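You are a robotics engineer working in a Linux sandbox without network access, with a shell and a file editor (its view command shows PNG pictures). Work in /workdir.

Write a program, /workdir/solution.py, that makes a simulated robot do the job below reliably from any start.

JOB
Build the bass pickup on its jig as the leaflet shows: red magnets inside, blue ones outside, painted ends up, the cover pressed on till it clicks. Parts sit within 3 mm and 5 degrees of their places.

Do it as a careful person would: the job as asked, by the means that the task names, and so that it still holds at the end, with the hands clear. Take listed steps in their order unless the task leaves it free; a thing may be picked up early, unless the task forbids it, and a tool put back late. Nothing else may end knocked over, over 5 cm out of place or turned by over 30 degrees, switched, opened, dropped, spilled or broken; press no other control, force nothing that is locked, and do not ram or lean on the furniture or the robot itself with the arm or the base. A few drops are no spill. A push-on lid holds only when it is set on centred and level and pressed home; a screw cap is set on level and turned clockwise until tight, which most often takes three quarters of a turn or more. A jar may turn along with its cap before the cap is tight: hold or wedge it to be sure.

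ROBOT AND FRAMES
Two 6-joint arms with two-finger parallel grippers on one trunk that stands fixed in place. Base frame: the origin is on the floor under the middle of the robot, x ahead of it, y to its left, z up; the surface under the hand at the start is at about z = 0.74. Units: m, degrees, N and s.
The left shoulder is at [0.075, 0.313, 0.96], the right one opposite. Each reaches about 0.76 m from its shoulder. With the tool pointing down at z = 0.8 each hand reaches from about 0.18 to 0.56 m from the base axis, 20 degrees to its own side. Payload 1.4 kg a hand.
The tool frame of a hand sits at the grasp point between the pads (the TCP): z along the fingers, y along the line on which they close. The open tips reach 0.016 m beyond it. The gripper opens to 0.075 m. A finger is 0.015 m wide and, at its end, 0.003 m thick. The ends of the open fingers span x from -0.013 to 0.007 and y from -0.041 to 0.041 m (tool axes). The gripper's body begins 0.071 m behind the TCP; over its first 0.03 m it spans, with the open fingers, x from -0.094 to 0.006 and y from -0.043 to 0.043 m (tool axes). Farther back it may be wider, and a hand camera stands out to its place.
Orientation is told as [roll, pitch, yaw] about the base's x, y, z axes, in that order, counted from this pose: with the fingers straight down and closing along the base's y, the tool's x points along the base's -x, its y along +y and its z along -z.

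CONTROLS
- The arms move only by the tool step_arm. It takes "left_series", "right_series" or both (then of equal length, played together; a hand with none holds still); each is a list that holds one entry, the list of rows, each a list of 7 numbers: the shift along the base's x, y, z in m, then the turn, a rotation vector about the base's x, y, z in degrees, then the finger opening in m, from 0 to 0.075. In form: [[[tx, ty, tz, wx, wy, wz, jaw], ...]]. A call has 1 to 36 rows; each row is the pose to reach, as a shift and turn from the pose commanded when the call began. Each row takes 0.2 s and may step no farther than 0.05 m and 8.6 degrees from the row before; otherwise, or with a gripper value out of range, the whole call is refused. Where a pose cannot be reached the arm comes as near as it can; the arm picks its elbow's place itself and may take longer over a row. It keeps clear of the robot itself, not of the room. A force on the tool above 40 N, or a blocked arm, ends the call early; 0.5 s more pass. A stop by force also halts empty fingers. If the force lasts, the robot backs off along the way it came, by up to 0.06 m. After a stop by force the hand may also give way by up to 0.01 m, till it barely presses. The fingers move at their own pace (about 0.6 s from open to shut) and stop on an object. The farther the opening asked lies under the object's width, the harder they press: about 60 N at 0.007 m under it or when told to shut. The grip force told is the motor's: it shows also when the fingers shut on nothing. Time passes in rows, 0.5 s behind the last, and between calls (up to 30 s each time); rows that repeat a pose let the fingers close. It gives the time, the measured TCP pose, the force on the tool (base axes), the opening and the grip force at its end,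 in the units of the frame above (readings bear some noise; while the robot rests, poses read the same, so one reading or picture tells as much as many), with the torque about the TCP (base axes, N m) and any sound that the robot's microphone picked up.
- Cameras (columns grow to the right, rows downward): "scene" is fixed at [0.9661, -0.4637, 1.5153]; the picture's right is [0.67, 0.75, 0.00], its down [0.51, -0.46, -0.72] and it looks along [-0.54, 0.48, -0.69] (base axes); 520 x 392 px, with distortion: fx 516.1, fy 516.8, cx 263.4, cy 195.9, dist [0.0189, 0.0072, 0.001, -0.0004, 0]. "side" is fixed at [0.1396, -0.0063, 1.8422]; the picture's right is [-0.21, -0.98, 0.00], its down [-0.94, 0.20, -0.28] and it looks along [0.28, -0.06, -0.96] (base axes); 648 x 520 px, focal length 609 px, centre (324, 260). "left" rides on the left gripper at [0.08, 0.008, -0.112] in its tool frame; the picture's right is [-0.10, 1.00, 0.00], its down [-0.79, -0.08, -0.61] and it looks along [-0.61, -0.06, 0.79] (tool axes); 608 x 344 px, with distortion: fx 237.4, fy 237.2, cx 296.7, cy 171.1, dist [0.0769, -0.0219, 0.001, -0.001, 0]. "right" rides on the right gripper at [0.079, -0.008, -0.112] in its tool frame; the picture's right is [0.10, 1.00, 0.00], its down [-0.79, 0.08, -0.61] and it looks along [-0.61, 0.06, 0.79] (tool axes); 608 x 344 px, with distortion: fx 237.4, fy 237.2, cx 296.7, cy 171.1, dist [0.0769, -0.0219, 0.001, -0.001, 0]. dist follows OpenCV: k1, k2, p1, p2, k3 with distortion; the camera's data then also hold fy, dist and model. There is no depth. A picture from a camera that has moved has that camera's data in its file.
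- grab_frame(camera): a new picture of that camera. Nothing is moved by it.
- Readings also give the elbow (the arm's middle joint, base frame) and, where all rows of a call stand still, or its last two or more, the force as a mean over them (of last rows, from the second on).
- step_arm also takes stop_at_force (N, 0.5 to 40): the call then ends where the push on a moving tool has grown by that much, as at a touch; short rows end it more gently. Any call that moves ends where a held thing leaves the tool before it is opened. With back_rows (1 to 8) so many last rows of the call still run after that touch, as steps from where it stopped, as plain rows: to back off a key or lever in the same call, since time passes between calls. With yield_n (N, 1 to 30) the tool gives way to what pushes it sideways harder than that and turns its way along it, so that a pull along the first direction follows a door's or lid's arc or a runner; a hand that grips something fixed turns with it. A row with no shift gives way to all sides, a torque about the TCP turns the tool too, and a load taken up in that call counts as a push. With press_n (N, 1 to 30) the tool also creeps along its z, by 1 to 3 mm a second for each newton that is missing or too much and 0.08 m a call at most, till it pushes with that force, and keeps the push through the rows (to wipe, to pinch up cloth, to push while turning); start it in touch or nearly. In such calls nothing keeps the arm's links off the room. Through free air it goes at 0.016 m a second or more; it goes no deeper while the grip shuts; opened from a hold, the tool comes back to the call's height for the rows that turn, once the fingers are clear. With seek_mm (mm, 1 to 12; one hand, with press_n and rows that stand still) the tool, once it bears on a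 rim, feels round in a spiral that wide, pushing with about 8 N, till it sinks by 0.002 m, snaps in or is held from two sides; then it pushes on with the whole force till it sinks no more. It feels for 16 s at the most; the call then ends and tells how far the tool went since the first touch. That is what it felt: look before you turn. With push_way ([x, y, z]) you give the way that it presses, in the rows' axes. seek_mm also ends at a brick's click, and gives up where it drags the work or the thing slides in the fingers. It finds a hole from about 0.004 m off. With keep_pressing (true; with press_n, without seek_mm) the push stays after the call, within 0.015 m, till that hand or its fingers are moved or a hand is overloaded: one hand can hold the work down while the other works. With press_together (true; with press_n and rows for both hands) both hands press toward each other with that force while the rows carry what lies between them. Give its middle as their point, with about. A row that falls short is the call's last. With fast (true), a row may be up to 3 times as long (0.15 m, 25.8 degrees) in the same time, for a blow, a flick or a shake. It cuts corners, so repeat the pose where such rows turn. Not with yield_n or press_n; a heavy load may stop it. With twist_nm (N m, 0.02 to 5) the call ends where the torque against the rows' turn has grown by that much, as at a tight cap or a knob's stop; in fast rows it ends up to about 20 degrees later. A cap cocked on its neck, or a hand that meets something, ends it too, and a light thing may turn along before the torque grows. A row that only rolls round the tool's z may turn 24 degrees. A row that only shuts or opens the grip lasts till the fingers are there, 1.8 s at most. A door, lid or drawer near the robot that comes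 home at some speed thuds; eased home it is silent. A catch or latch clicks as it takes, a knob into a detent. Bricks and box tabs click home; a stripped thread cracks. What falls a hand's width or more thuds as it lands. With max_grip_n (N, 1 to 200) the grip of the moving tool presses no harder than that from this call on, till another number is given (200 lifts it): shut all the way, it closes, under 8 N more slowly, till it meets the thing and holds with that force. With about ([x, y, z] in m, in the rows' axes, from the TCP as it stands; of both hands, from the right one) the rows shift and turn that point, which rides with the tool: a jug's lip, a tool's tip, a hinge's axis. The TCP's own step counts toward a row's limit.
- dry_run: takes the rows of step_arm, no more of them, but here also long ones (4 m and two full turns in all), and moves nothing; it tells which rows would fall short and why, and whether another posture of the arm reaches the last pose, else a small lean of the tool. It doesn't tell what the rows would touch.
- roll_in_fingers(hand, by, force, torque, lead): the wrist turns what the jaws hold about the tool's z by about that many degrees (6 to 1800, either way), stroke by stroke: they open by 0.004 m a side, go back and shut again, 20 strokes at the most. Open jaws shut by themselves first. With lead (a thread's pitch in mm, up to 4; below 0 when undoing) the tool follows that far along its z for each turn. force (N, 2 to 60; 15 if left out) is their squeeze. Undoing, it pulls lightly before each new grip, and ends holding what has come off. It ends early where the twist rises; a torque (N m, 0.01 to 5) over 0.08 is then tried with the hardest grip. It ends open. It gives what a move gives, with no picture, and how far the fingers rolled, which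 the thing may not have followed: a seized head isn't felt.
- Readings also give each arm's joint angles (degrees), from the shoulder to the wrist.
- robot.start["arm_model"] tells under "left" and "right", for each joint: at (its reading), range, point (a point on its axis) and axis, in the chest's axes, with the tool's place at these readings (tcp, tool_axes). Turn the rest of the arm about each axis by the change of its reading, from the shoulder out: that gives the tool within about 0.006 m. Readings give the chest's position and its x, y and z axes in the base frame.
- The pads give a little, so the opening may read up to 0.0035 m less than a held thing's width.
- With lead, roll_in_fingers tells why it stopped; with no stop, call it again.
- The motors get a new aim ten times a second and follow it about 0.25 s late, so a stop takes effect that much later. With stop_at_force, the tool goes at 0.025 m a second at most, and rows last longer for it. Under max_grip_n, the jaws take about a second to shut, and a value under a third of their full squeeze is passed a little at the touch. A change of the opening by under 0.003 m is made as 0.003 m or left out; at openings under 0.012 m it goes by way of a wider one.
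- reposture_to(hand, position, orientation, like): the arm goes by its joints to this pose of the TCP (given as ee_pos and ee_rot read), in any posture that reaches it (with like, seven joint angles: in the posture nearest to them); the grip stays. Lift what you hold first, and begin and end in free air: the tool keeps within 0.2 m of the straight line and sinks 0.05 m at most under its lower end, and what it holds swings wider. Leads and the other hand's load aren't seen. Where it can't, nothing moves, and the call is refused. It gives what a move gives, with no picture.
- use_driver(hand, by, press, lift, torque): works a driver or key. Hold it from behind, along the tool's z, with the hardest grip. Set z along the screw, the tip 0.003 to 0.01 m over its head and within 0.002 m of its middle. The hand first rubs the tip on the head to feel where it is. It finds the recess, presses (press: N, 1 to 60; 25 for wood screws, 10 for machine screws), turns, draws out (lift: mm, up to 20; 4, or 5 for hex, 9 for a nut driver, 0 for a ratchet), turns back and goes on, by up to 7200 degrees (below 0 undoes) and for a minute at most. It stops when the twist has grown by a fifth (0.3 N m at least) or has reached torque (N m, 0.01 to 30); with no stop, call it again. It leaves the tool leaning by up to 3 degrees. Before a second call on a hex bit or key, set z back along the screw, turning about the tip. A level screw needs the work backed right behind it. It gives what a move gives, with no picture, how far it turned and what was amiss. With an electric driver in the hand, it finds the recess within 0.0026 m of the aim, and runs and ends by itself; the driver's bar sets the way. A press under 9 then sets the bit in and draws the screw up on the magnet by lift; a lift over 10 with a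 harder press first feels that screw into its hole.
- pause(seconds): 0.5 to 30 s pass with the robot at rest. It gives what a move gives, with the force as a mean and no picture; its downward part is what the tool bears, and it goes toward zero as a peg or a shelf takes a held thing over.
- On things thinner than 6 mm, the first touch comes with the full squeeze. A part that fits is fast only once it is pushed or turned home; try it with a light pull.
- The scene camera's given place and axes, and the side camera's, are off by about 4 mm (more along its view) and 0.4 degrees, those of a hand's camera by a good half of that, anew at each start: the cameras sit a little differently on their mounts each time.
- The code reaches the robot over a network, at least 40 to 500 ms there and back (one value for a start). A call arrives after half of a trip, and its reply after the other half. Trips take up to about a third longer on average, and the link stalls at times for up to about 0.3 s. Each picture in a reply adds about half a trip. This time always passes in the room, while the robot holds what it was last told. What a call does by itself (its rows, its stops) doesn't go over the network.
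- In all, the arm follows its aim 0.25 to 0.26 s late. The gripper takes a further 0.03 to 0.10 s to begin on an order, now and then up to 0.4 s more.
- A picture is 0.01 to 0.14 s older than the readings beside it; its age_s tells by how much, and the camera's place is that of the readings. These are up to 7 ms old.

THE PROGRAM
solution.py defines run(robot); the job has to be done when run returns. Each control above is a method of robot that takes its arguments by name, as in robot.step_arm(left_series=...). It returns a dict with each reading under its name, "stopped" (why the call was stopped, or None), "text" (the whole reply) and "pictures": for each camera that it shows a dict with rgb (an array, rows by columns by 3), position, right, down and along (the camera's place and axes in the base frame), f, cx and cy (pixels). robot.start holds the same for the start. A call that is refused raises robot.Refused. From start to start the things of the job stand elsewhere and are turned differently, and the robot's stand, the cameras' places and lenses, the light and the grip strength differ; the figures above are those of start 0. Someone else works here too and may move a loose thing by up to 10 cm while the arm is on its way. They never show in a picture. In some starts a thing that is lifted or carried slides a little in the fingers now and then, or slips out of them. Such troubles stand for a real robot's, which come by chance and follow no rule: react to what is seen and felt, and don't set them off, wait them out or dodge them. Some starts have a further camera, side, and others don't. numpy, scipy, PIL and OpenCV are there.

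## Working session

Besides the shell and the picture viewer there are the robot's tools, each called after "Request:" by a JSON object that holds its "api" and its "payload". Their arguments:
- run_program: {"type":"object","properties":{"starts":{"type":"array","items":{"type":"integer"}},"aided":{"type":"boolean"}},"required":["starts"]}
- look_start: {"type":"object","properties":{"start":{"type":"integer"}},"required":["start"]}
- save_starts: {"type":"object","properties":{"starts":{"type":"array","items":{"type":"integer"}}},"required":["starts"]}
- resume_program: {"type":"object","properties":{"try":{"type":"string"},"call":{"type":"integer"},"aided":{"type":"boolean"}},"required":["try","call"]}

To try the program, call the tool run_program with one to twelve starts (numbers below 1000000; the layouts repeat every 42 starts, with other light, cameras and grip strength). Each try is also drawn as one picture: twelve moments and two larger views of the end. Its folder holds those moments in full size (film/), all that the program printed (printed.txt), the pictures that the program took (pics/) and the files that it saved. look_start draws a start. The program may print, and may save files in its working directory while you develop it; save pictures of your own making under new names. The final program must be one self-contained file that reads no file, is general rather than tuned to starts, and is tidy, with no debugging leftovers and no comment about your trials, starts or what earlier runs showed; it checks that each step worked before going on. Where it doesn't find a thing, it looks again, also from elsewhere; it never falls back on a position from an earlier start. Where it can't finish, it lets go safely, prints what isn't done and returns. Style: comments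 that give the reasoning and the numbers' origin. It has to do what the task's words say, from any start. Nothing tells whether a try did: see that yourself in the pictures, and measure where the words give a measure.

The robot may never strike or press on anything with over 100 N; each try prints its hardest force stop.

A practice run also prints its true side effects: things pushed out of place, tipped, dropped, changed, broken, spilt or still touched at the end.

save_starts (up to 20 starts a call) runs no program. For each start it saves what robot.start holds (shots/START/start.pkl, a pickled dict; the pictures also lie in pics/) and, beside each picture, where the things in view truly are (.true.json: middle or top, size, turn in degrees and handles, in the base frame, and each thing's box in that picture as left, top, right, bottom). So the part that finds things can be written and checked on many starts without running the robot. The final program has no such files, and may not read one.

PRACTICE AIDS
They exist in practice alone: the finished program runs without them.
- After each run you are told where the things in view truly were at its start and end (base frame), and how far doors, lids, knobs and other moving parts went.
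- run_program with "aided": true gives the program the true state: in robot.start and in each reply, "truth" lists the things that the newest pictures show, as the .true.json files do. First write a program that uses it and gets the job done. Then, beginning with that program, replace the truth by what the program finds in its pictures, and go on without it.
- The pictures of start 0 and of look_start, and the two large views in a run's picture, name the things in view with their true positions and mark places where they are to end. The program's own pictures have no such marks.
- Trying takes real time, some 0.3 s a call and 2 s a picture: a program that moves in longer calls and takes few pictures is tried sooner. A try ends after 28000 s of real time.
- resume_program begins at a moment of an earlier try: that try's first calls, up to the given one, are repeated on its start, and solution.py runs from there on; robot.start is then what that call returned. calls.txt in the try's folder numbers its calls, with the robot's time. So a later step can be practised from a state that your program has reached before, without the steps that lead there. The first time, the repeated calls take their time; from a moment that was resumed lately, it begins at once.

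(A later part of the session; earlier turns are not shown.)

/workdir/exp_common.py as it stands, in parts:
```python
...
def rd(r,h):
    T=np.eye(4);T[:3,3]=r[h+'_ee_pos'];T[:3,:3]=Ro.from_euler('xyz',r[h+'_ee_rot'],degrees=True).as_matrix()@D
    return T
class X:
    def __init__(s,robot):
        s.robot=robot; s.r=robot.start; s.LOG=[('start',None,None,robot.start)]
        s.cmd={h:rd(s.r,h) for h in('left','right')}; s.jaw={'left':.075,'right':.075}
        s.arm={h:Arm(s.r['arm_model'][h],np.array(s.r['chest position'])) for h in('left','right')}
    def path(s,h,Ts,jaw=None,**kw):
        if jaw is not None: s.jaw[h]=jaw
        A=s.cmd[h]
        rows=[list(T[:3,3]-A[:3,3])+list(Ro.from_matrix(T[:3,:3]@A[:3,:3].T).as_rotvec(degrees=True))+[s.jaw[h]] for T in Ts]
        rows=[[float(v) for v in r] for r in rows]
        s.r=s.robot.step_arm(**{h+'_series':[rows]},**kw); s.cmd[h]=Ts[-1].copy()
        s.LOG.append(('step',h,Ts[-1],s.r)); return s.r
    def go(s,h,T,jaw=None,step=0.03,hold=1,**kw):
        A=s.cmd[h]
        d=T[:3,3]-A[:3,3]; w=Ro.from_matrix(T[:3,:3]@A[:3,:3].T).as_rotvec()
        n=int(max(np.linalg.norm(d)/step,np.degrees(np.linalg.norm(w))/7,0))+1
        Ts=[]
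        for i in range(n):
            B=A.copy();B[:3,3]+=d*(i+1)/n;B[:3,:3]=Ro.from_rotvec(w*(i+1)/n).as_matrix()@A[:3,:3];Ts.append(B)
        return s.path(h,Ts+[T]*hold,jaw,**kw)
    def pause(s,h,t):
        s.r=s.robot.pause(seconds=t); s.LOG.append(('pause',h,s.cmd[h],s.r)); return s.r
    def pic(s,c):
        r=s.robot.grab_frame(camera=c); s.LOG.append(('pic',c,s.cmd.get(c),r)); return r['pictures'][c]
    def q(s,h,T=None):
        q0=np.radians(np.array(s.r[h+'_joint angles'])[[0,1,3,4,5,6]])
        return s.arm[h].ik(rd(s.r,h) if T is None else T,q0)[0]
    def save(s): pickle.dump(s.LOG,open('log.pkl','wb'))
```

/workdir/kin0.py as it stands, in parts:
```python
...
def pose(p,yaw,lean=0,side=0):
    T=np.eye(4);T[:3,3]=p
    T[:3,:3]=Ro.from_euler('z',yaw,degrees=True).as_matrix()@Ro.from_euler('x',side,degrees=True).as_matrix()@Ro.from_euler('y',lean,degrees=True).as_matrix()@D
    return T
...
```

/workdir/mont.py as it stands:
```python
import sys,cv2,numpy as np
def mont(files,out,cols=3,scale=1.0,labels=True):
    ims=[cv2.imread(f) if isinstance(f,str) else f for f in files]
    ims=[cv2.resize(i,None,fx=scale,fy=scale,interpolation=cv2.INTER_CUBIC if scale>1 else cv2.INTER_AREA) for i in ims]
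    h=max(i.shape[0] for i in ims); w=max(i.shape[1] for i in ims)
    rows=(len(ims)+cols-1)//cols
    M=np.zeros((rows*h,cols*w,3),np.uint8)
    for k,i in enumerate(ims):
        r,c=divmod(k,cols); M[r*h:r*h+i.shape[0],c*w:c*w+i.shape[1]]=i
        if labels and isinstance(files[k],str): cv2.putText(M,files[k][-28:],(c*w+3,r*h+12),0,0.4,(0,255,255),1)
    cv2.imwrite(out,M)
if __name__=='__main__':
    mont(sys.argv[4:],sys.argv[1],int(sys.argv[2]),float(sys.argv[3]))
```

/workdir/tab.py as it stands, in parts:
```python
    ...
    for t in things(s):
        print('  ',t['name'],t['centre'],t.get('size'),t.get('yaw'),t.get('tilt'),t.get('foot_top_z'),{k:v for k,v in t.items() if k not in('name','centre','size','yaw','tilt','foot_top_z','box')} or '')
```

View /workdir/v/a.png

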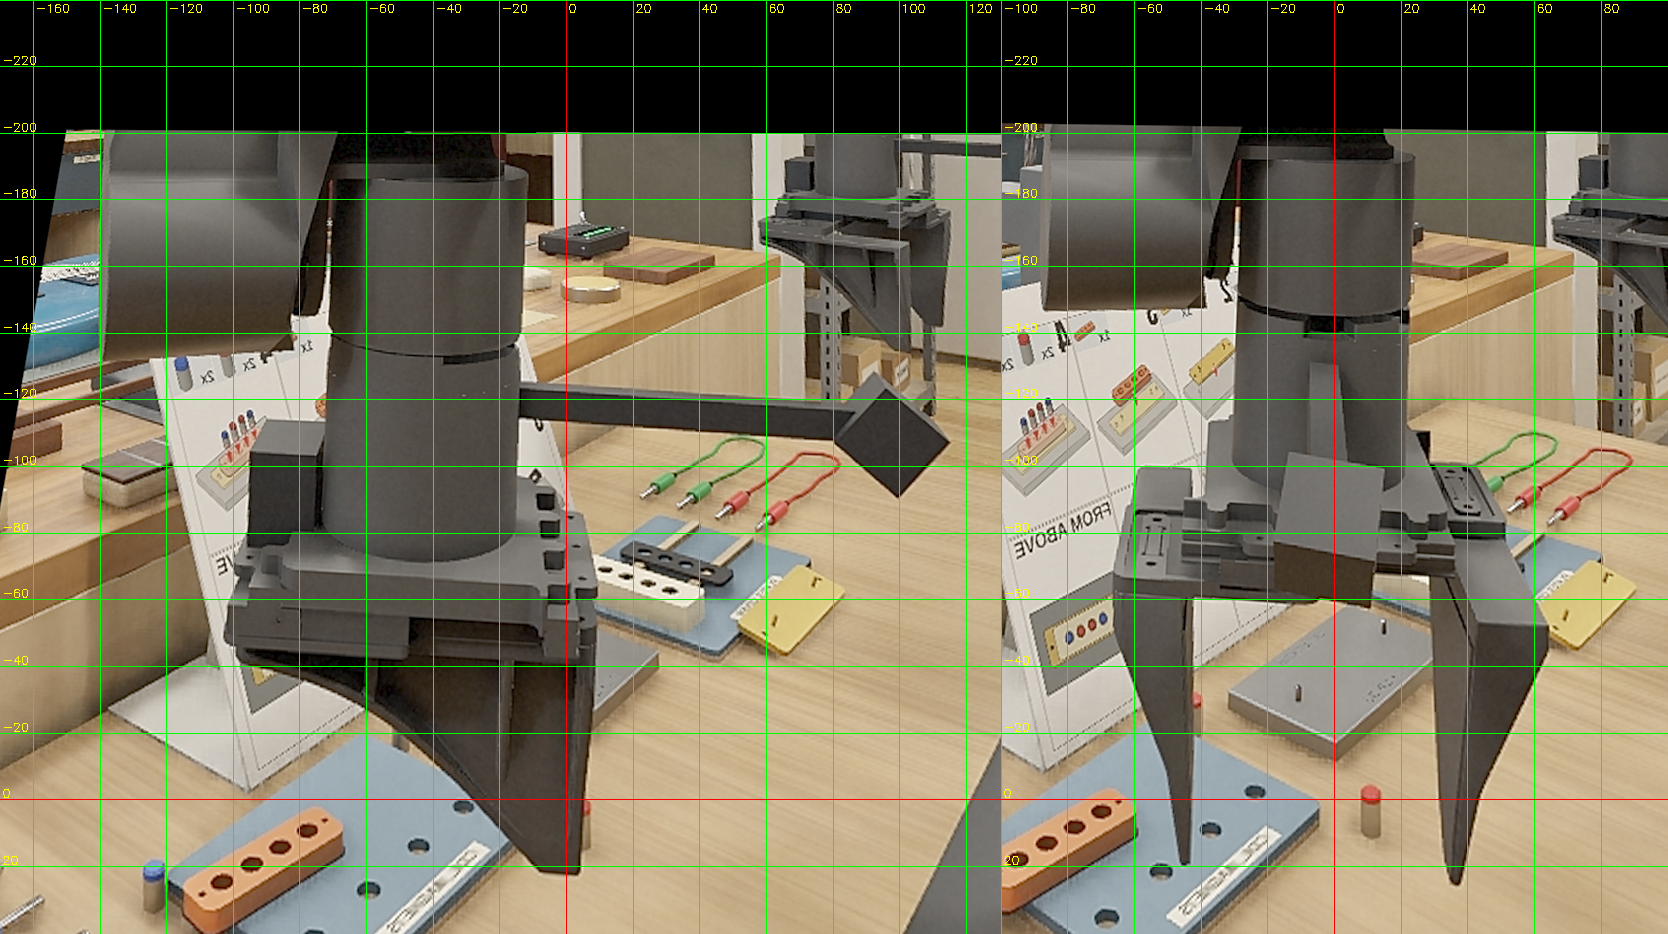

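```bash
cd /workdir
cat > solution.py <<'E'
import sys; sys.path.insert(0,'/workdir')
from exp_common import *
def run(robot):
    x=X(robot); h='left'
    def v(p,yaw,lean,side=0,jaw=.075):
        r=x.go(h,pose(p,yaw,lean,side),jaw=jaw,hold=3); x.pause(h,.5); x.pic(h); print(p,yaw,lean,x.r[h+'_ee_pos'],x.r[h+'_ee_rot'],r['stopped'])
    x.go('right',pose([.28,-.35,.98],0,0))
    v([.38,.25,.98],0,0); v([.40,.15,.92],0,0)
    v([.50,.10,.81],0,-20); v([.48,.05,.81],-20,-25); v([.47,.06,.80],-90,-20); v([.47,.06,.80],-60,-15); v([.47,.08,.81],80,20); v([.46,.1,.81],45,0)
    v([.49,.19,.81],0,-15); v([.48,.19,.81],60,15); v([.48,.19,.81],-60,-10); v([.48,.19,.815],-90,-30)
    v([.49,.262,.81],0,-10); v([.48,.262,.80],0,10); v([.48,.27,.80],90,10); v([.48,.25,.81],-80,-20)
    v([.40,.31,.81],0,0); v([.383,.31,.805],90,15); v([.383,.31,.805],-90,15); v([.383,.29,.805],-90,-10);v([.383,.33,.805],90,-10); v([.43,.33,.81],20,-25); v([.42,.28,.81],-20,-25)
    v([.3,.35,.98],0,0)
    h='right'
    v([.38,-.15,.98],0,0); v([.40,-.1,.92],0,0)
    v([.505,-.165,.805],0,-10); v([.505,-.165,.805],90,10); v([.505,-.165,.805],-90,15); v([.505,-.15,.805],90,-25); v([.53,-.165,.81],0,-30)
    v([.40,-.107,.81],0,-20); v([.485,-.066,.805],60,-20); v([.378,-.248,.80],0,15); v([.47,.0,.81],90,-20); v([.47,.0,.81],-75,25)
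    x.save()
E
```

```text
(no output)
```

Request:
{"api": "run_program", "payload": {"starts": [15], "aided": true}}

```text
start 15: the program ran to its end; ended at 162 s after 109 calls; force stops 0; side effects: none; picture: runs/008_start15/film.png
truly, at the start (base frame, m): brass baseplate middle [0.383, 0.312, 0.754], turned -90.0 degrees; copper coil middle [0.505, -0.165, 0.759], turned -90.0 degrees; short magnet middle [0.378, -0.107, 0.752], turned -50.0 degrees; tall magnet middle [0.485, -0.066, 0.753], turned 158.0 degrees; tall magnet middle [0.378, -0.248, 0.753], turned 49.0 degrees; short magnet middle [0.44, -0.231, 0.756], turned -90.0 degrees; top plate middle [0.477, 0.262, 0.759], turned 0.0 degrees; pickup cover middle [0.477, 0.192, 0.76], turned 0.0 degrees; pickup jig middle [0.47, 0.05, 0.753], turned -90.0 degrees; plate board middle [0.47, 0.265, 0.748], turned -90.0 degrees; magnet board middle [0.47, -0.165, 0.746], turned -90.0 degrees; pickup leaflet middle [0.634, 0.05, 0.883], turned -90.0 degrees; red patch plug middle [0.46, 0.435, 0.747], turned -178.0 degrees; yellow patch plug middle [0.46, -0.336, 0.747], turned 2.0 degrees; red patch plug middle [0.5, 0.435, 0.747], turned -178.0 degrees; yellow patch plug middle [0.5, -0.336, 0.747], turned 2.0 degrees
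truly, at the end (base frame, m): brass baseplate middle [0.383, 0.312, 0.754], turned -90.0 degrees; copper coil middle [0.505, -0.165, 0.759], turned -90.0 degrees; short magnet middle [0.378, -0.107, 0.752], turned -50.0 degrees; tall magnet middle [0.485, -0.066, 0.753], turned 158.0 degrees; tall magnet middle [0.378, -0.248, 0.753], turned 49.0 degrees; short magnet middle [0.44, -0.231, 0.756], turned -90.0 degrees; top plate middle [0.477, 0.262, 0.759], turned 0.0 degrees; pickup cover middle [0.447, 0.199, 0.76], turned -1.0 degrees; pickup jig middle [0.47, 0.05, 0.753], turned -90.0 degrees; magnet board middle [0.47, -0.165, 0.746], turned -90.0 degrees; pickup leaflet middle [0.645, 0.1, 0.883], turned -89.0 degrees; plate board middle [0.47, 0.265, 0.748], turned -90.0 degrees; red patch plug middle [0.46, 0.435, 0.747], turned -178.0 degrees; guitar neck middle [0.765, 0.1, 0.872], turned 90.0 degrees; red patch plug middle [0.5, 0.435, 0.747], turned -178.0 degrees; middle fret middle [0.765, 0.1, 0.885], slid to 0.0 (shut 0.0, open 0.002)
truly, parts that move: middle fret slides from 0 (shut) to 2 (open) mm: 0 at the start, 0 to 0 on the way, 0 at the end
-0.4] None
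[0.48, 0.05, 0.81] -20 -25 [0.478, 0.0534, 0.8002] [0.7, -23.5, -19.4] None
[0.47, 0.06, 0.8] -90 -20 [0.4695, 0.0591, 0.8064] [1.2, -19.9, -90.0] None
[0.47, 0.06, 0.8] -60 -15 [0.4675, 0.0634, 0.8068] [-0.5, -15.0, -60.3] None
[0.47, 0.08, 0.81] 80 20 [0.4654, 0.0804, 0.7994] [1.5, 19.2, 79.7] None
[0.46, 0.1, 0.81] 45 0 [0.4606, 0.0999, 0.8132] [-0.8, 0.3, 45.8] None
[0.49, 0.19, 0.81] 0 -15 [0.4857, 0.1872, 0.8007] [0.0, -13.4, 0.3] None
[0.48, 0.19, 0.81] 60 15 [0.4824, 0.1903, 0.8163] [-1.2, 13.7, 58.7] None
[0.48, 0.19, 0.81] -60 -10 [0.4767, 0.1924, 0.8021] [-1.4, -8.9, -58.7] None
[0.48, 0.19, 0.815] -90 -30 [0.4793, 0.1896, 0.8068] [-0.8, -29.0, -89.4] None
[0.49, 0.262, 0.81] 0 -10 [0.4891, 0.2579, 0.8148] [-0.6, -10.8, -1.2] None
[0.48, 0.262, 0.8] 0 10 [0.4805, 0.2608, 0.8051] [0.7, 9.1, -0.7] None
[0.48, 0.27, 0.8] 90 10 [0.4754, 0.269, 0.7911] [1.6, 9.5, 89.4] None
[0.48, 0.25, 0.81] -80 -20 [0.4796, 0.2556, 0.802] [-1.1, -18.9, -78.5] None
[0.4, 0.31, 0.81] 0 0 [0.4029, 0.3062, 0.8038] [-0.7, 0.2, -1.2] None
[0.383, 0.31, 0.805] 90 15 [0.3792, 0.3095, 0.7997] [1.2, 14.6, 89.0] None
[0.383, 0.31, 0.805] -90 15 [0.3798, 0.3102, 0.7996] [-1.5, 14.5, -89.3] None
[0.383, 0.29, 0.805] -90 -10 [0.3805, 0.2905, 0.8015] [-1.2, -9.3, -89.6] None
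[0.383, 0.33, 0.805] 90 -10 [0.3846, 0.326, 0.8014] [0.0, -9.4, 89.0] None
[0.43, 0.33, 0.81] 20 -25 [0.4257, 0.3341, 0.8042] [0.9, -23.7, 20.7] None
[0.42, 0.28, 0.81] -20 -25 [0.4202, 0.2833, 0.8058] [0.1, -24.3, -18.8] None
[0.3, 0.35, 0.98] 0 0 [0.2985, 0.3453, 0.9727] [-1.0, 1.0, -0.8] None
[0.38, -0.15, 0.98] 0 0 [0.3786, -0.1517, 0.9813] [0.2, -0.3, 0.4] None
[0.4, -0.1, 0.92] 0 0 [0.3958, -0.1045, 0.9242] [-0.1, 0.5, 0.3] None
[0.505, -0.165, 0.805] 0 -10 [0.5001, -0.1633, 0.8082] [0.4, -9.1, -0.3] None
[0.505, -0.165, 0.805] 90 10 [0.5087, -0.1639, 0.8103] [-0.5, 8.9, 89.1] None
[0.505, -0.165, 0.805] -90 15 [0.526, -0.1535, 0.8065] [-3.5, 5.1, 62.7] None
[0.505, -0.15, 0.805] 90 -25 [0.4995, -0.1581, 0.796] [-24.4, 14.0, 137.1] None
[0.53, -0.165, 0.81] 0 -30 [0.5265, -0.1681, 0.8165] [-29.0, 10.5, 47.4] None
[0.4, -0.107, 0.81] 0 -20 [0.3998, -0.1143, 0.8012] [-22.4, 18.7, 48.8] None
[0.485, -0.066, 0.805] 60 -20 [0.4795, -0.0743, 0.7955] [-21.1, 19.3, 107.9] None
[0.378, -0.248, 0.8] 0 15 [0.3773, -0.2553, 0.8019] [9.8, 37.6, 64.4] None
[0.47, 0.0, 0.81] 90 -20 [0.4687, -0.0126, 0.8005] [-20.6, 18.3, 137.7] None
[0.47, 0.0, 0.81] -75 25 [0.4748, -0.0004, 0.8148] [-8.0, 10.2, 98.6] None
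```

```bash
cd /workdir; python3 - <<'E'
import pickle
L=pickle.load(open('runs/008_start15/log.pkl','rb'))
prev={}
for i,(k,h,T,r) in enumerate(L):
    for t in r.get('truth',[]):
        if t['name'] in('pickup cover','pickup leaflet'):
            v=(t['centre'],t['yaw'])
            if prev.get(t['name'])!=v: print(i,k,h,r.get('t'),t['name'],v, None if T is None else T[:3,3], r.get(str(h)+'_wrist_force'))
            prev[t['name']]=v
    if k=='step' and h=='right' and 'short' in r['text']: print(i,[l for l in r['text'].split('\n') if 'short' in l])
E
R=runs/008_start15/pics; python3 mont.py v/a.png 3 1 $(ls $R/*left.png | sed -n '4,21p')
```

```text
0 start None 0.0 pickup cover ([0.477, 0.192, 0.76], 0.0) None None
0 start None 0.0 pickup leaflet ([0.634, 0.05, 0.883], -90.0) None None
26 step left 36.8 pickup cover ([0.447, 0.199, 0.76], -1.0) [0.49 0.19 0.81] [3.2, -0.5, -1.3]
41 step left 59.0 pickup leaflet ([0.637, 0.05, 0.883], -91.0) [0.48  0.262 0.8  ] [-4.2, -0.3, -0.2]
86 ['right hand out of reach, approached as far as the arm can: row 5 (row 5: joint 4 at its end (1 is at the shoulder); short by 0.002 m and 7.0 degrees)']
89 ['right hand out of reach, approached as far as the arm can: row 13 (row 13: joint 6 at its end (1 is at the shoulder); short by 0.001 m and 6.0 degrees)']
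98 step right 147.4 pickup leaflet ([0.645, 0.1, 0.883], -89.0) [ 0.485 -0.066  0.805] [2.1, 3.0, -0.5]
107 ['right hand out of reach, approached as far as the arm can: row 8 (row 8: joint 4 at its end (1 is at the shoulder); short by 0.002 m and 8.0 degrees)']
```

View /workdir/v/a.png

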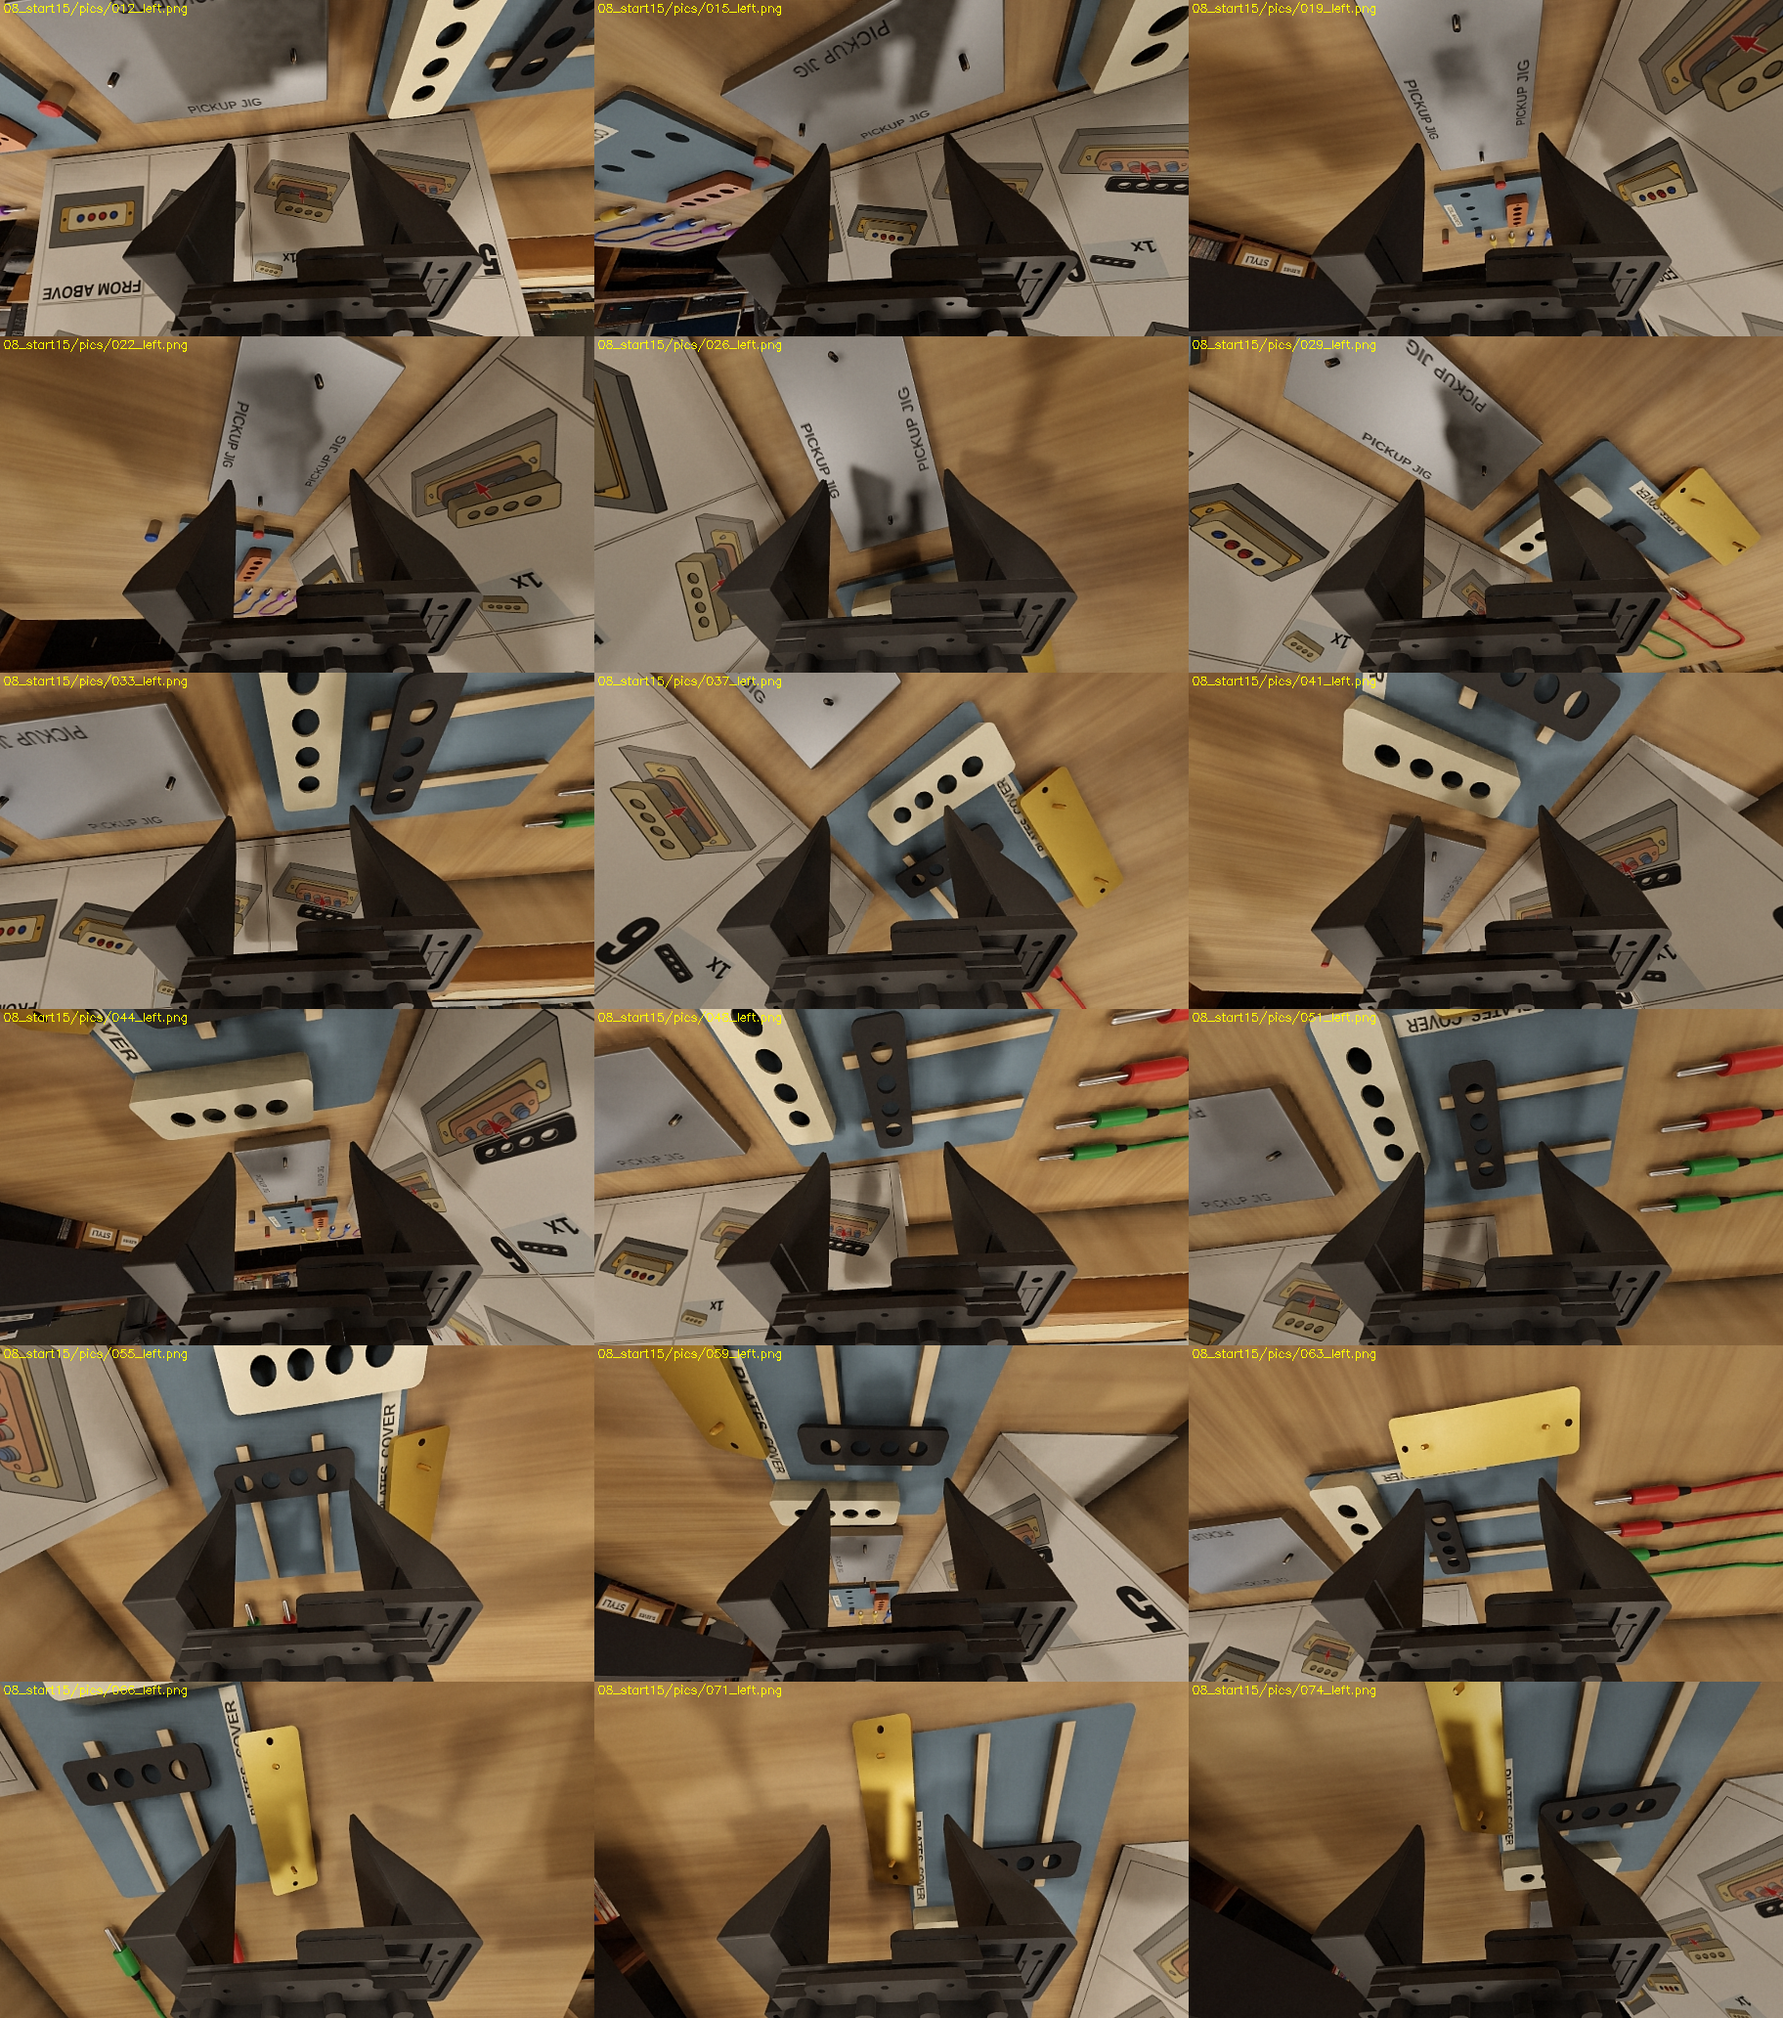

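```bash
cd /workdir
cat > vis0.py <<'E'
import numpy as np,cv2,pickle
from scipy.spatial.transform import Rotation as Ro
from scipy.ndimage import gaussian_filter1d
from exp_common import rd
def SE(p=(0,0,0),w=(0,0,0)):
    T=np.eye(4);T[:3,:3]=cv2.Rodrigues(np.array(w,float))[0];T[:3,3]=p;return T
def ap(T,P): return P@T[:3,:3].T+T[:3,3]
inv=np.linalg.inv
def logR(R): return cv2.Rodrigues(np.ascontiguousarray(R[:3,:3]))[0].ravel()
class View:
    def __init__(s,p,gap=None):
        s.p=p;s.rgb=p['rgb'];s.T=np.eye(4)
        R=np.stack([p['right'],p['down'],p['along']],1);u,_,v=np.linalg.svd(R);s.T[:3,:3]=u@v;s.T[:3,3]=p['position']
        s.f=np.array([p['f'],p.get('fy',p['f'])]);s.c=np.array([p['cx'],p['cy']]);s.d=p.get('dist',np.zeros(5))
        s.img=s.rgb.astype(np.float32);s.gap=gap
    def proj(s,P):
        z=np.maximum(P[...,2],1e-3);x=P[...,0]/z;y=P[...,1]/z;r=np.minimum(x*x+y*y,3.);k1,k2,p1,p2,k3=s.d
        g=1+r*(k1+r*(k2+r*k3))
        return np.stack([x*g+2*p1*x*y+p2*(r+2*x*x),y*g+p1*(r+2*y*y)+2*p2*x*y],-1)*s.f+s.c
def rrect(L,W,r,n):
    P=[];N=[]
    a,b=L/2-r,W/2-r
    nl,nw,nc=n
    for k in range(4):
        c,sn=[(1,0),(0,1),(-1,0),(0,-1)][k]
        m=nw if k%2==0 else nl
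        u=(np.arange(m)+.5)/m*2-1
        for t in u:
            P.append([c*L/2-sn*t*a,sn*W/2+c*t*b]);N.append([c,sn])
        cx,cy=[(a,b),(-a,b),(-a,-b),(a,-b)][k]
        for t in (np.arange(nc)+.5)/max(nc,1):
            g=(k+t)*np.pi/2;P.append([cx+r*np.cos(g),cy+r*np.sin(g)]);N.append([np.cos(g),np.sin(g)])
    return np.array(P),np.array(N)
def edges(sh):
    """points, outward normals (xy), kind (0 top outline,1 bottom outline,2 hole rim), height"""
    P,N=rrect(sh['L'],sh['W'],sh['r'],sh['n']);H=sh['H']
    out=[(np.c_[P,np.full(len(P),H)],N,0),(np.c_[P,np.zeros(len(P))],N,1)]
    for xs,rad,n in sh.get('holes',lambda s:[])(sh):
        g=np.arange(n)*2*np.pi/n;C=np.c_[np.cos(g),np.sin(g)]
        for x in xs: out.append((np.c_[C*rad+[x,0],np.full(n,H)],-C,2))
    return np.vstack([o[0] for o in out]),np.vstack([np.c_[o[1],np.zeros(len(o[1]))] for o in out]),np.concatenate([np.full(len(o[0]),o[2]) for o in out])
row=lambda s:np.array([-1.5,-.5,.5,1.5])*s['pitch']
SH={
'pickup jig':dict(L=.16,W=.09,r=.0005,H=.012,n=(40,22,0)),
'brass baseplate':dict(L=.13,W=.042,r=.005,H=.003,hx=.058,hr=.0025,n=(40,12,3),holes=lambda s:[([-s['hx'],s['hx']],s['hr'],10)]),
'copper coil':dict(L=.095,W=.03,r=.006,H=.014,pitch=.019,br=.0065,hx=.042,hr=.002,n=(30,7,4),holes=lambda s:[(row(s),s['br'],18),([-s['hx'],s['hx']],s['hr'],8)]),
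'top plate':dict(L=.096,W=.03,r=.006,H=.004,pitch=.019,br=.0068,n=(30,7,4),holes=lambda s:[(row(s),s['br'],18)]),
'pickup cover':dict(L=.103,W=.037,r=.005,H=.021,pitch=.019,br=.0068,n=(30,9,3),holes=lambda s:[(row(s),s['br'],18)]),
'plate board':dict(L=.2,W=.15,r=.006,H=.010,n=(40,30,3)),
'magnet board':dict(L=.17,W=.135,r=.006,H=.012,n=(36,28,3)),
}
def geom(v,Tco,sh):
    P,N,K=edges(sh);Pc=ap(Tco,P);Nc=N@Tco[:3,:3].T;up=Tco[:3,2]
    uv=v.proj(Pc);tg=v.proj(Pc+1e-4*np.cross(up,Nc))-uv;tg/=np.linalg.norm(tg,axis=1)[:,None]+1e-12
    n=np.c_[tg[:,1],-tg[:,0]]
    o=v.proj(Pc+1e-4*Nc)-uv;n*=np.sign((n*o).sum(1))[:,None]
    facing=(Nc*Pc).sum(1)<0
    other=v.proj(Pc+np.where(K==1,1,-1)[:,None]*sh['H']*up);sep=np.abs(((other-uv)*n).sum(1))*facing
    ok=(Pc[:,2]>.03)&(uv[:,0]>4)&(uv[:,1]>4)&(uv[:,0]<v.rgb.shape[1]-5)&(uv[:,1]<v.rgb.shape[0]-5)&((Pc[:,:2]**2).sum(1)<2.9*Pc[:,2]**2)
    ok&=(K!=1)|(sep>3.5)
    return P,uv,n,K,sep,ok
def profiles(v,uv,n,R):
    t=np.arange(-R-3,R+3.01,.5);tg=np.c_[-n[:,1],n[:,0]]
    G=(uv[:,None,None]+t[None,None,:,None]*n[:,None,None]+np.array([-1.,0,1])[None,:,None,None]*tg[:,None,None]).astype(np.float32)
    S=cv2.remap(v.img,G[...,0].reshape(-1,len(t)),G[...,1].reshape(-1,len(t)),cv2.INTER_CUBIC,borderMode=cv2.BORDER_REPLICATE).reshape(len(uv),3,len(t),3).mean(1)
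    g=np.linalg.norm(gaussian_filter1d(S,1.4,axis=1,order=1),axis=2)*2
    return t[5:-5],g[:,5:-5],S[:,5:-5]
def peak(t,g,R):
    w=g*np.exp(-.5*(t/R)**2);m=np.zeros_like(g,bool);m[:,1:-1]=(g[:,1:-1]>=g[:,:-2])&(g[:,1:-1]>g[:,2:])
    k=np.clip((w*m).argmax(1),1,len(t)-2);i=np.arange(len(g));a,b,c=g[i,k-1],g[i,k],g[i,k+1]
    return t[k]+.25*(a-c)/np.minimum(a-2*b+c,-1e-6),b*m[i,k]
def load(run):
    L=pickle.load(open(run+'/log.pkl','rb'));out=[];last=L[0][3];truth={}
    for k,h,T,r in L:
        for t in r.get('truth',[]): truth[t['name']]=t
        if k in('step','pause'): last=r
        if k=='pic' and h in('left','right'):
            v=View(r['pictures'][h],last[h+'_finger_gap']);v.h=h;v.r=last;v.truth=dict(truth);v.alltruth=r.get('truth');out.append(v)
    return L[0][3],out
def draw(v,items,sc=2):
    im=cv2.resize(v.rgb[:,:,::-1],None,fx=sc,fy=sc,interpolation=cv2.INTER_CUBIC)
    for uv,col in items:
        for u in uv: cv2.circle(im,tuple(np.round(((u+.5)*sc-.5)*16).astype(int)),16,col,-1,cv2.LINE_AA,4)
    return im
E
cat > ba.py <<'E'
from vis0 import *
from mont import mont
from scipy.optimize import least_squares
import glob
st,V=load('runs/008_start15')
# gripper mask (open) from the spread over all starts
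M={}
for h in('left','right'):
    A=np.array([cv2.imread(f).astype(float).mean(2) for f in glob.glob(f'shots/*/pics/000_{h}.png')])
    sat=np.array([np.ptp(cv2.imread(f).astype(float),axis=2) for f in glob.glob(f'shots/*/pics/000_{h}.png')])
    m=(((A<70)&(sat<22)).mean(0)>.5)|((sat<14).mean(0)>.85);m=cv2.morphologyEx(m.astype(np.uint8),cv2.MORPH_CLOSE,np.ones((9,9)))
    n,l=cv2.connectedComponents(m);m=(l==l[320,300]).astype(np.uint8);M[h]=cv2.dilate(m,np.ones((17,17)))>0
def tpose(t,H):
    T=SE([*t['centre'][:2],t['foot_top_z'][0]],[0,0,np.radians(t['yaw'])])
    if t['name']=='brass baseplate': T=SE([.3815,.312,.7465])@SE(w=[0,-np.radians(18),0])@SE(w=[0,0,-np.pi/2])
    return T
def blocked(Tc,P,others):
    b=np.zeros(len(P),bool)
    for T,sh in others:
        o=ap(inv(T),Tc[:3,3]);p=ap(inv(T),P);d=p-o
        lo=np.array([-sh['L']/2-.002,-sh['W']/2-.002,0]);hi=np.array([sh['L']/2+.002,sh['W']/2+.002,sh['H']])
        t1=(lo-o)/d;t2=(hi-o)/d;a=np.minimum(t1,t2).max(1);c=np.maximum(t1,t2).min(1)
        b|=(a<c)&(a<1)&(c>0)
    return b
OBJ={}
for v in V:
    v.obj={}
    for n in SH:
        if n in v.truth:
            key=(n,tuple(v.truth[n]['centre']));OBJ.setdefault(key,tpose(v.truth[n],SH[n]['H']));v.obj[n]=key
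def pts(v,Tc):
    out=[]
    for n,key in v.obj.items():
        P,uv,nn,K,sep,ok=geom(v,inv(Tc)@OBJ[key],SH[n])
        ok&=~blocked(Tc,ap(OBJ[key],P),[(OBJ[k],SH[m]) for m,k in v.obj.items() if m!=n and 'board' not in m])
        ui=np.clip(uv.round().astype(int),0,[607,343]);ok&=~M[v.h][ui[:,1],ui[:,0]]
        out.append((n,key,P,uv,nn,K,sep,ok))
    return out
def coarse(v):
    g=cv2.GaussianBlur(v.img,(0,0),2.);gx=cv2.Sobel(g,-1,1,0)/8;gy=cv2.Sobel(g,-1,0,1)/8
    J=np.dstack([(gx*gx).sum(2),(gx*gy).sum(2),(gy*gy).sum(2)]);J[M[v.h]]=0
    o=pts(v,v.T);P=np.vstack([ap(OBJ[a[1]],a[2][a[7]]) for a in o]);n=np.vstack([a[4][a[7]] for a in o])
    def score(x):
        uv=v.proj(ap(inv(v.T@SE(x[:3],x[3:])),P)).astype(np.float32)
        j=cv2.remap(J,uv[None,:,0],uv[None,:,1],cv2.INTER_LINEAR)[0]
        return np.minimum(np.sqrt(np.maximum(j[:,0]*n[:,0]**2+2*j[:,1]*n[:,0]*n[:,1]+j[:,2]*n[:,1]**2,0)),10).mean()
    rng=np.random.default_rng(0);mu=np.zeros(6);C=np.diag([.008]*3+[.04]*3)**2
    for it in range(14):
        X=rng.multivariate_normal(mu,C,500 if it<4 else 200);s=np.array([score(x) for x in X]);E=X[np.argsort(-s)[:25]];mu=E.mean(0);C=.8*np.cov(E.T)+.2*C
    return v.T@SE(mu[:3],mu[3:]),s.max()
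def measure(v,R):
    out=[]
    for n,key,P,uv,nn,K,sep,ok in pts(v,v.Tt):
        ok=ok&((sep<.7)|(sep>3.5))
        if ok.sum()<6: continue
        t,g,S=profiles(v,uv[ok],nn[ok],R);d,b=peak(t,g,R)
        good=b>5;idx=np.flatnonzero(ok)[good]
        out.append((n,key,idx,(uv[ok]+d[:,None]*nn[ok])[good],nn[idx],np.minimum(b[good]/15,1)*np.where(K[idx]==1,.5,1)))
    return out
def res(v,Tc,ms,objs,shapes): return np.concatenate([((v.proj(ap(inv(Tc)@objs[key],shapes[n][idx]))-e)*nn).sum(1)*w for n,key,idx,e,nn,w in ms])
if __name__=='__main__':
    for i,v in enumerate(V):
        v.Tt,s=coarse(v);shapes={n:edges(SH[n])[0] for n in SH}
        for R in(5,3,2):
            ms=measure(v,R)
            r=least_squares(lambda x:res(v,v.Tt@SE(x[:3]*.1,x[3:]),ms,OBJ,shapes),np.zeros(6),loss='cauchy',f_scale=.5);v.Tt=v.Tt@SE(r.x[:3]*.1,r.x[3:])
        E=v.Tt@inv(v.T);Tr=rd(v.r,v.h)
        print(i,v.h,round(s,1),len(r.fun),np.median(np.abs(r.fun)).round(2),((ap(E,Tr[:3,3])-Tr[:3,3])*1e3).round(1),np.degrees(logR(E)).round(1),v.r[v.h+'_joint angles'])
    pickle.dump([v.Tt for v in V],open('ba1.pkl','wb'))
    mont([draw(v,[(a[3][a[7]],(0,255,0)) for a in pts(v,v.Tt)],1) for v in V],'v/a.png',5,.62)
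E
time python3 ba.py
```

```text
0 left 9.3 844 0.27 [-8.4 -3.1  0.2] [ 1.  -3.6 -1.9] [8.0, 20.2, 0.0, 80.1, 80.0, 90.5, 8.4]
1 left 9.3 879 0.24 [-4.7 -2.  -1.1] [ 0.4 -3.2 -1.7] [21.1, 31.2, 0.0, 77.6, 71.8, 90.3, 20.7]
2 left 8.8 414 0.17 [-1.  -1.2  1.8] [ 0.8 -2.  -1.8] [24.9, 45.5, 0.0, 78.4, 38.2, 97.3, 23.2]
3 left 8.6 461 0.14 [-1.4 -0.9  1.3] [ 1.  -2.4 -1.6] [31.4, 44.4, 0.0, 85.3, 27.4, 95.5, 11.1]
4 left 9.1 383 0.18 [ 0.7 -2.8  0.5] [ 0.  -3.1 -2. ] [29.1, 47.3, 0.0, 77.0, 44.6, 73.3, -59.1]
5 left 8.9 351 0.21 [0.  3.7 1. ] [-0.2 -2.6 -1.9] [30.0, 48.4, 0.0, 74.9, 43.9, 82.0, -29.5]
6 left 7.3 157 0.11 [-4.1 -5.4  0.2] [ 0.9 -3.2 -2.2] [16.4, 49.4, 0.0, 81.8, 48.2, 70.8, 95.9]
7 left 8.9 352 0.28 [-3.  -2.6 -0.7] [ 0.6 -2.8 -1.7] [21.2, 49.5, 0.0, 72.4, 57.6, 89.4, 67.0]
8 left 8.2 409 0.32 [-2.1 -3.2  0.5] [ 1.4 -1.8 -2.3] [14.7, 43.0, 0.0, 86.2, 37.8, 93.4, 14.6]
9 left 8.7 333 0.3 [-1.  -3.3 -0.5] [ 1.1 -2.2 -2.3] [4.7, 52.9, 0.0, 68.9, 63.4, 77.2, 63.0]
10 left 8.6 367 0.23 [0.4 0.3 1.2] [ 0.7 -2.3 -2. ] [15.7, 45.1, 0.0, 81.9, 47.4, 82.9, -42.7]
11 left 8.9 703 0.21 [ 0.7 -1.3  0.9] [ 0.8 -3.4 -1.9] [9.2, 41.4, 0.0, 88.5, 45.7, 61.3, -79.3]
12 left 8.6 395 0.28 [-1.4 -2.5  2.5] [ 1.2 -1.7 -2.8] [5.3, 42.0, 0.0, 84.5, 42.8, 90.2, 4.0]
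13 left 8.4 409 0.26 [ 0.2 -1.8 -1.2] [ 0.6 -2.2 -2.9] [4.9, 63.0, 0.0, 50.8, 75.3, 90.1, 4.2]
14 left 8.4 246 0.29 [-2.6 -2.9  1.4] [ 1.1 -1.9 -2.4] [-5.4, 45.1, 0.0, 88.3, 49.3, 80.7, 83.6]
15 left 7.6 617 0.2 [0.8 2.4 2.5] [ 1.1 -2.7 -1.8] [4.4, 40.3, 0.0, 90.3, 45.2, 71.6, -73.6]
16 left 8.6 398 0.43 [-5.4 -2.4  0.7] [ 1.6 -3.3 -1.8] [-1.0, 35.3, 0.0, 99.9, 45.0, 89.4, -2.3]
17 left 8.7 328 0.22 [-7.6 -1.1 -1. ] [ 1.2 -4.  -2.5] [-16.2, 30.4, 0.0, 114.1, 41.1, 76.4, 72.0]
18 left 8.6 197 0.16 [-3.  -1.4  2. ] [ 0.2 -3.1 -2. ] [12.8, 29.6, 0.0, 115.4, 40.0, 103.7, -75.7]
19 left 7.8 255 0.28 [-0.2  0.6  5.1] [ 1.  -2.6 -2.2] [4.6, 23.8, 0.0, 117.8, 38.8, 80.6, -85.1]
20 left 8.5 231 0.29 [-6.1 -3.2  2.1] [-0.  -3.  -2.5] [-7.4, 23.9, 0.0, 117.7, 37.1, 99.3, 81.5]
21 left 8.4 374 0.33 [-8.6  0.8  4.2] [ 1.6 -2.7 -0.8] [-3.8, 22.4, 0.0, 121.2, 13.9, 97.5, 15.6]
22 left 8.6 735 0.3 [-6.4  1.6  4.1] [ 1.7 -3.1 -1.1] [1.3, 20.5, 0.0, 123.8, 12.4, 83.0, -16.0]
23 left 9.1 869 0.25 [-9.2 -0.5 -2.7] [ 1.  -3.9 -2.1] [-9.5, 4.1, 0.0, 102.3, 74.8, 89.2, -10.3]
24 right 9.2 738 0.17 [ 3.  -1.9  0.5] [-1.3  1.  -0.2] [22.3, 26.9, 0.0, 70.8, 81.9, 89.9, 21.9]
25 right 8.9 636 0.17 [ 3.4 -3.2  0.2] [-1.6  1.  -0.2] [27.2, 36.6, 0.0, 68.9, 75.0, 89.9, 26.9]
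26 right 9.6 317 0.32 [ 0.8  0.  -0.3] [-0.9  1.3  0.4] [16.5, 50.8, 0.0, 70.0, 50.3, 92.2, 16.6]
27 right 9.8 266 0.25 [ 0.9 -3.   0.4] [-1.   1.3 -0.4] [24.6, 60.5, 0.0, 54.3, 68.6, 98.2, -64.3]
28 right 9.3 316 0.26 [-2.5 -1.2 -0.1] [-0.9  0.8  0.1] [22.8, 75.3, 0.0, 25.1, 81.2, 95.9, -40.0]
29 right 9.3 648 0.21 [-0.2 -1.9 -7.1] [-1.3  2.1 -0.1] [23.5, 32.1, 0.0, 119.2, 0.9, 92.1, -117.1]
30 right 9.0 246 0.22 [ 1.  -0.3  0.8] [-0.7  0.4  0.2] [27.6, 66.7, 0.0, 45.9, 66.4, 120.7, -22.7]
31 right 9.0 239 0.3 [-0.8 -4.8  1.1] [-0.3 -1.   1.2] [40.0, 58.5, 0.0, 67.2, 69.4, 114.9, -9.1]
32 right 9.2 205 0.23 [-0.5 -3.  -4.5] [-3.1  0.3  0.3] [41.5, 48.3, 0.0, 88.2, 30.4, 115.3, -73.0]
33 right 7.9 30 0.25 [25.8 -9.9 27.5] [ 3.9 14.2  2.9] [21.0, 61.3, 0.0, 71.3, 82.8, 106.8, -34.6]
34 right 8.3 372 0.17 [ 2.7 -7.9 -6.6] [-2.1  1.4 -0.4] [45.3, 42.8, 0.0, 97.6, 17.4, 106.2, -98.9]
35 right 7.1 71 0.1 [-7.3 -6.7 -1.2] [-2.3 -3.5  0.1] [44.0, 77.9, 0.0, 19.6, 81.8, 102.9, -55.4]/workdir/ba.py:22: RuntimeWarning: divide by zero encountered in divide
  t1=(lo-o)/d;t2=(hi-o)/d;a=np.minimum(t1,t2).max(1);c=np.maximum(t1,t2).min(1)

real	0m18.704s
user	0m18.146s
sys	0m0.610s
```

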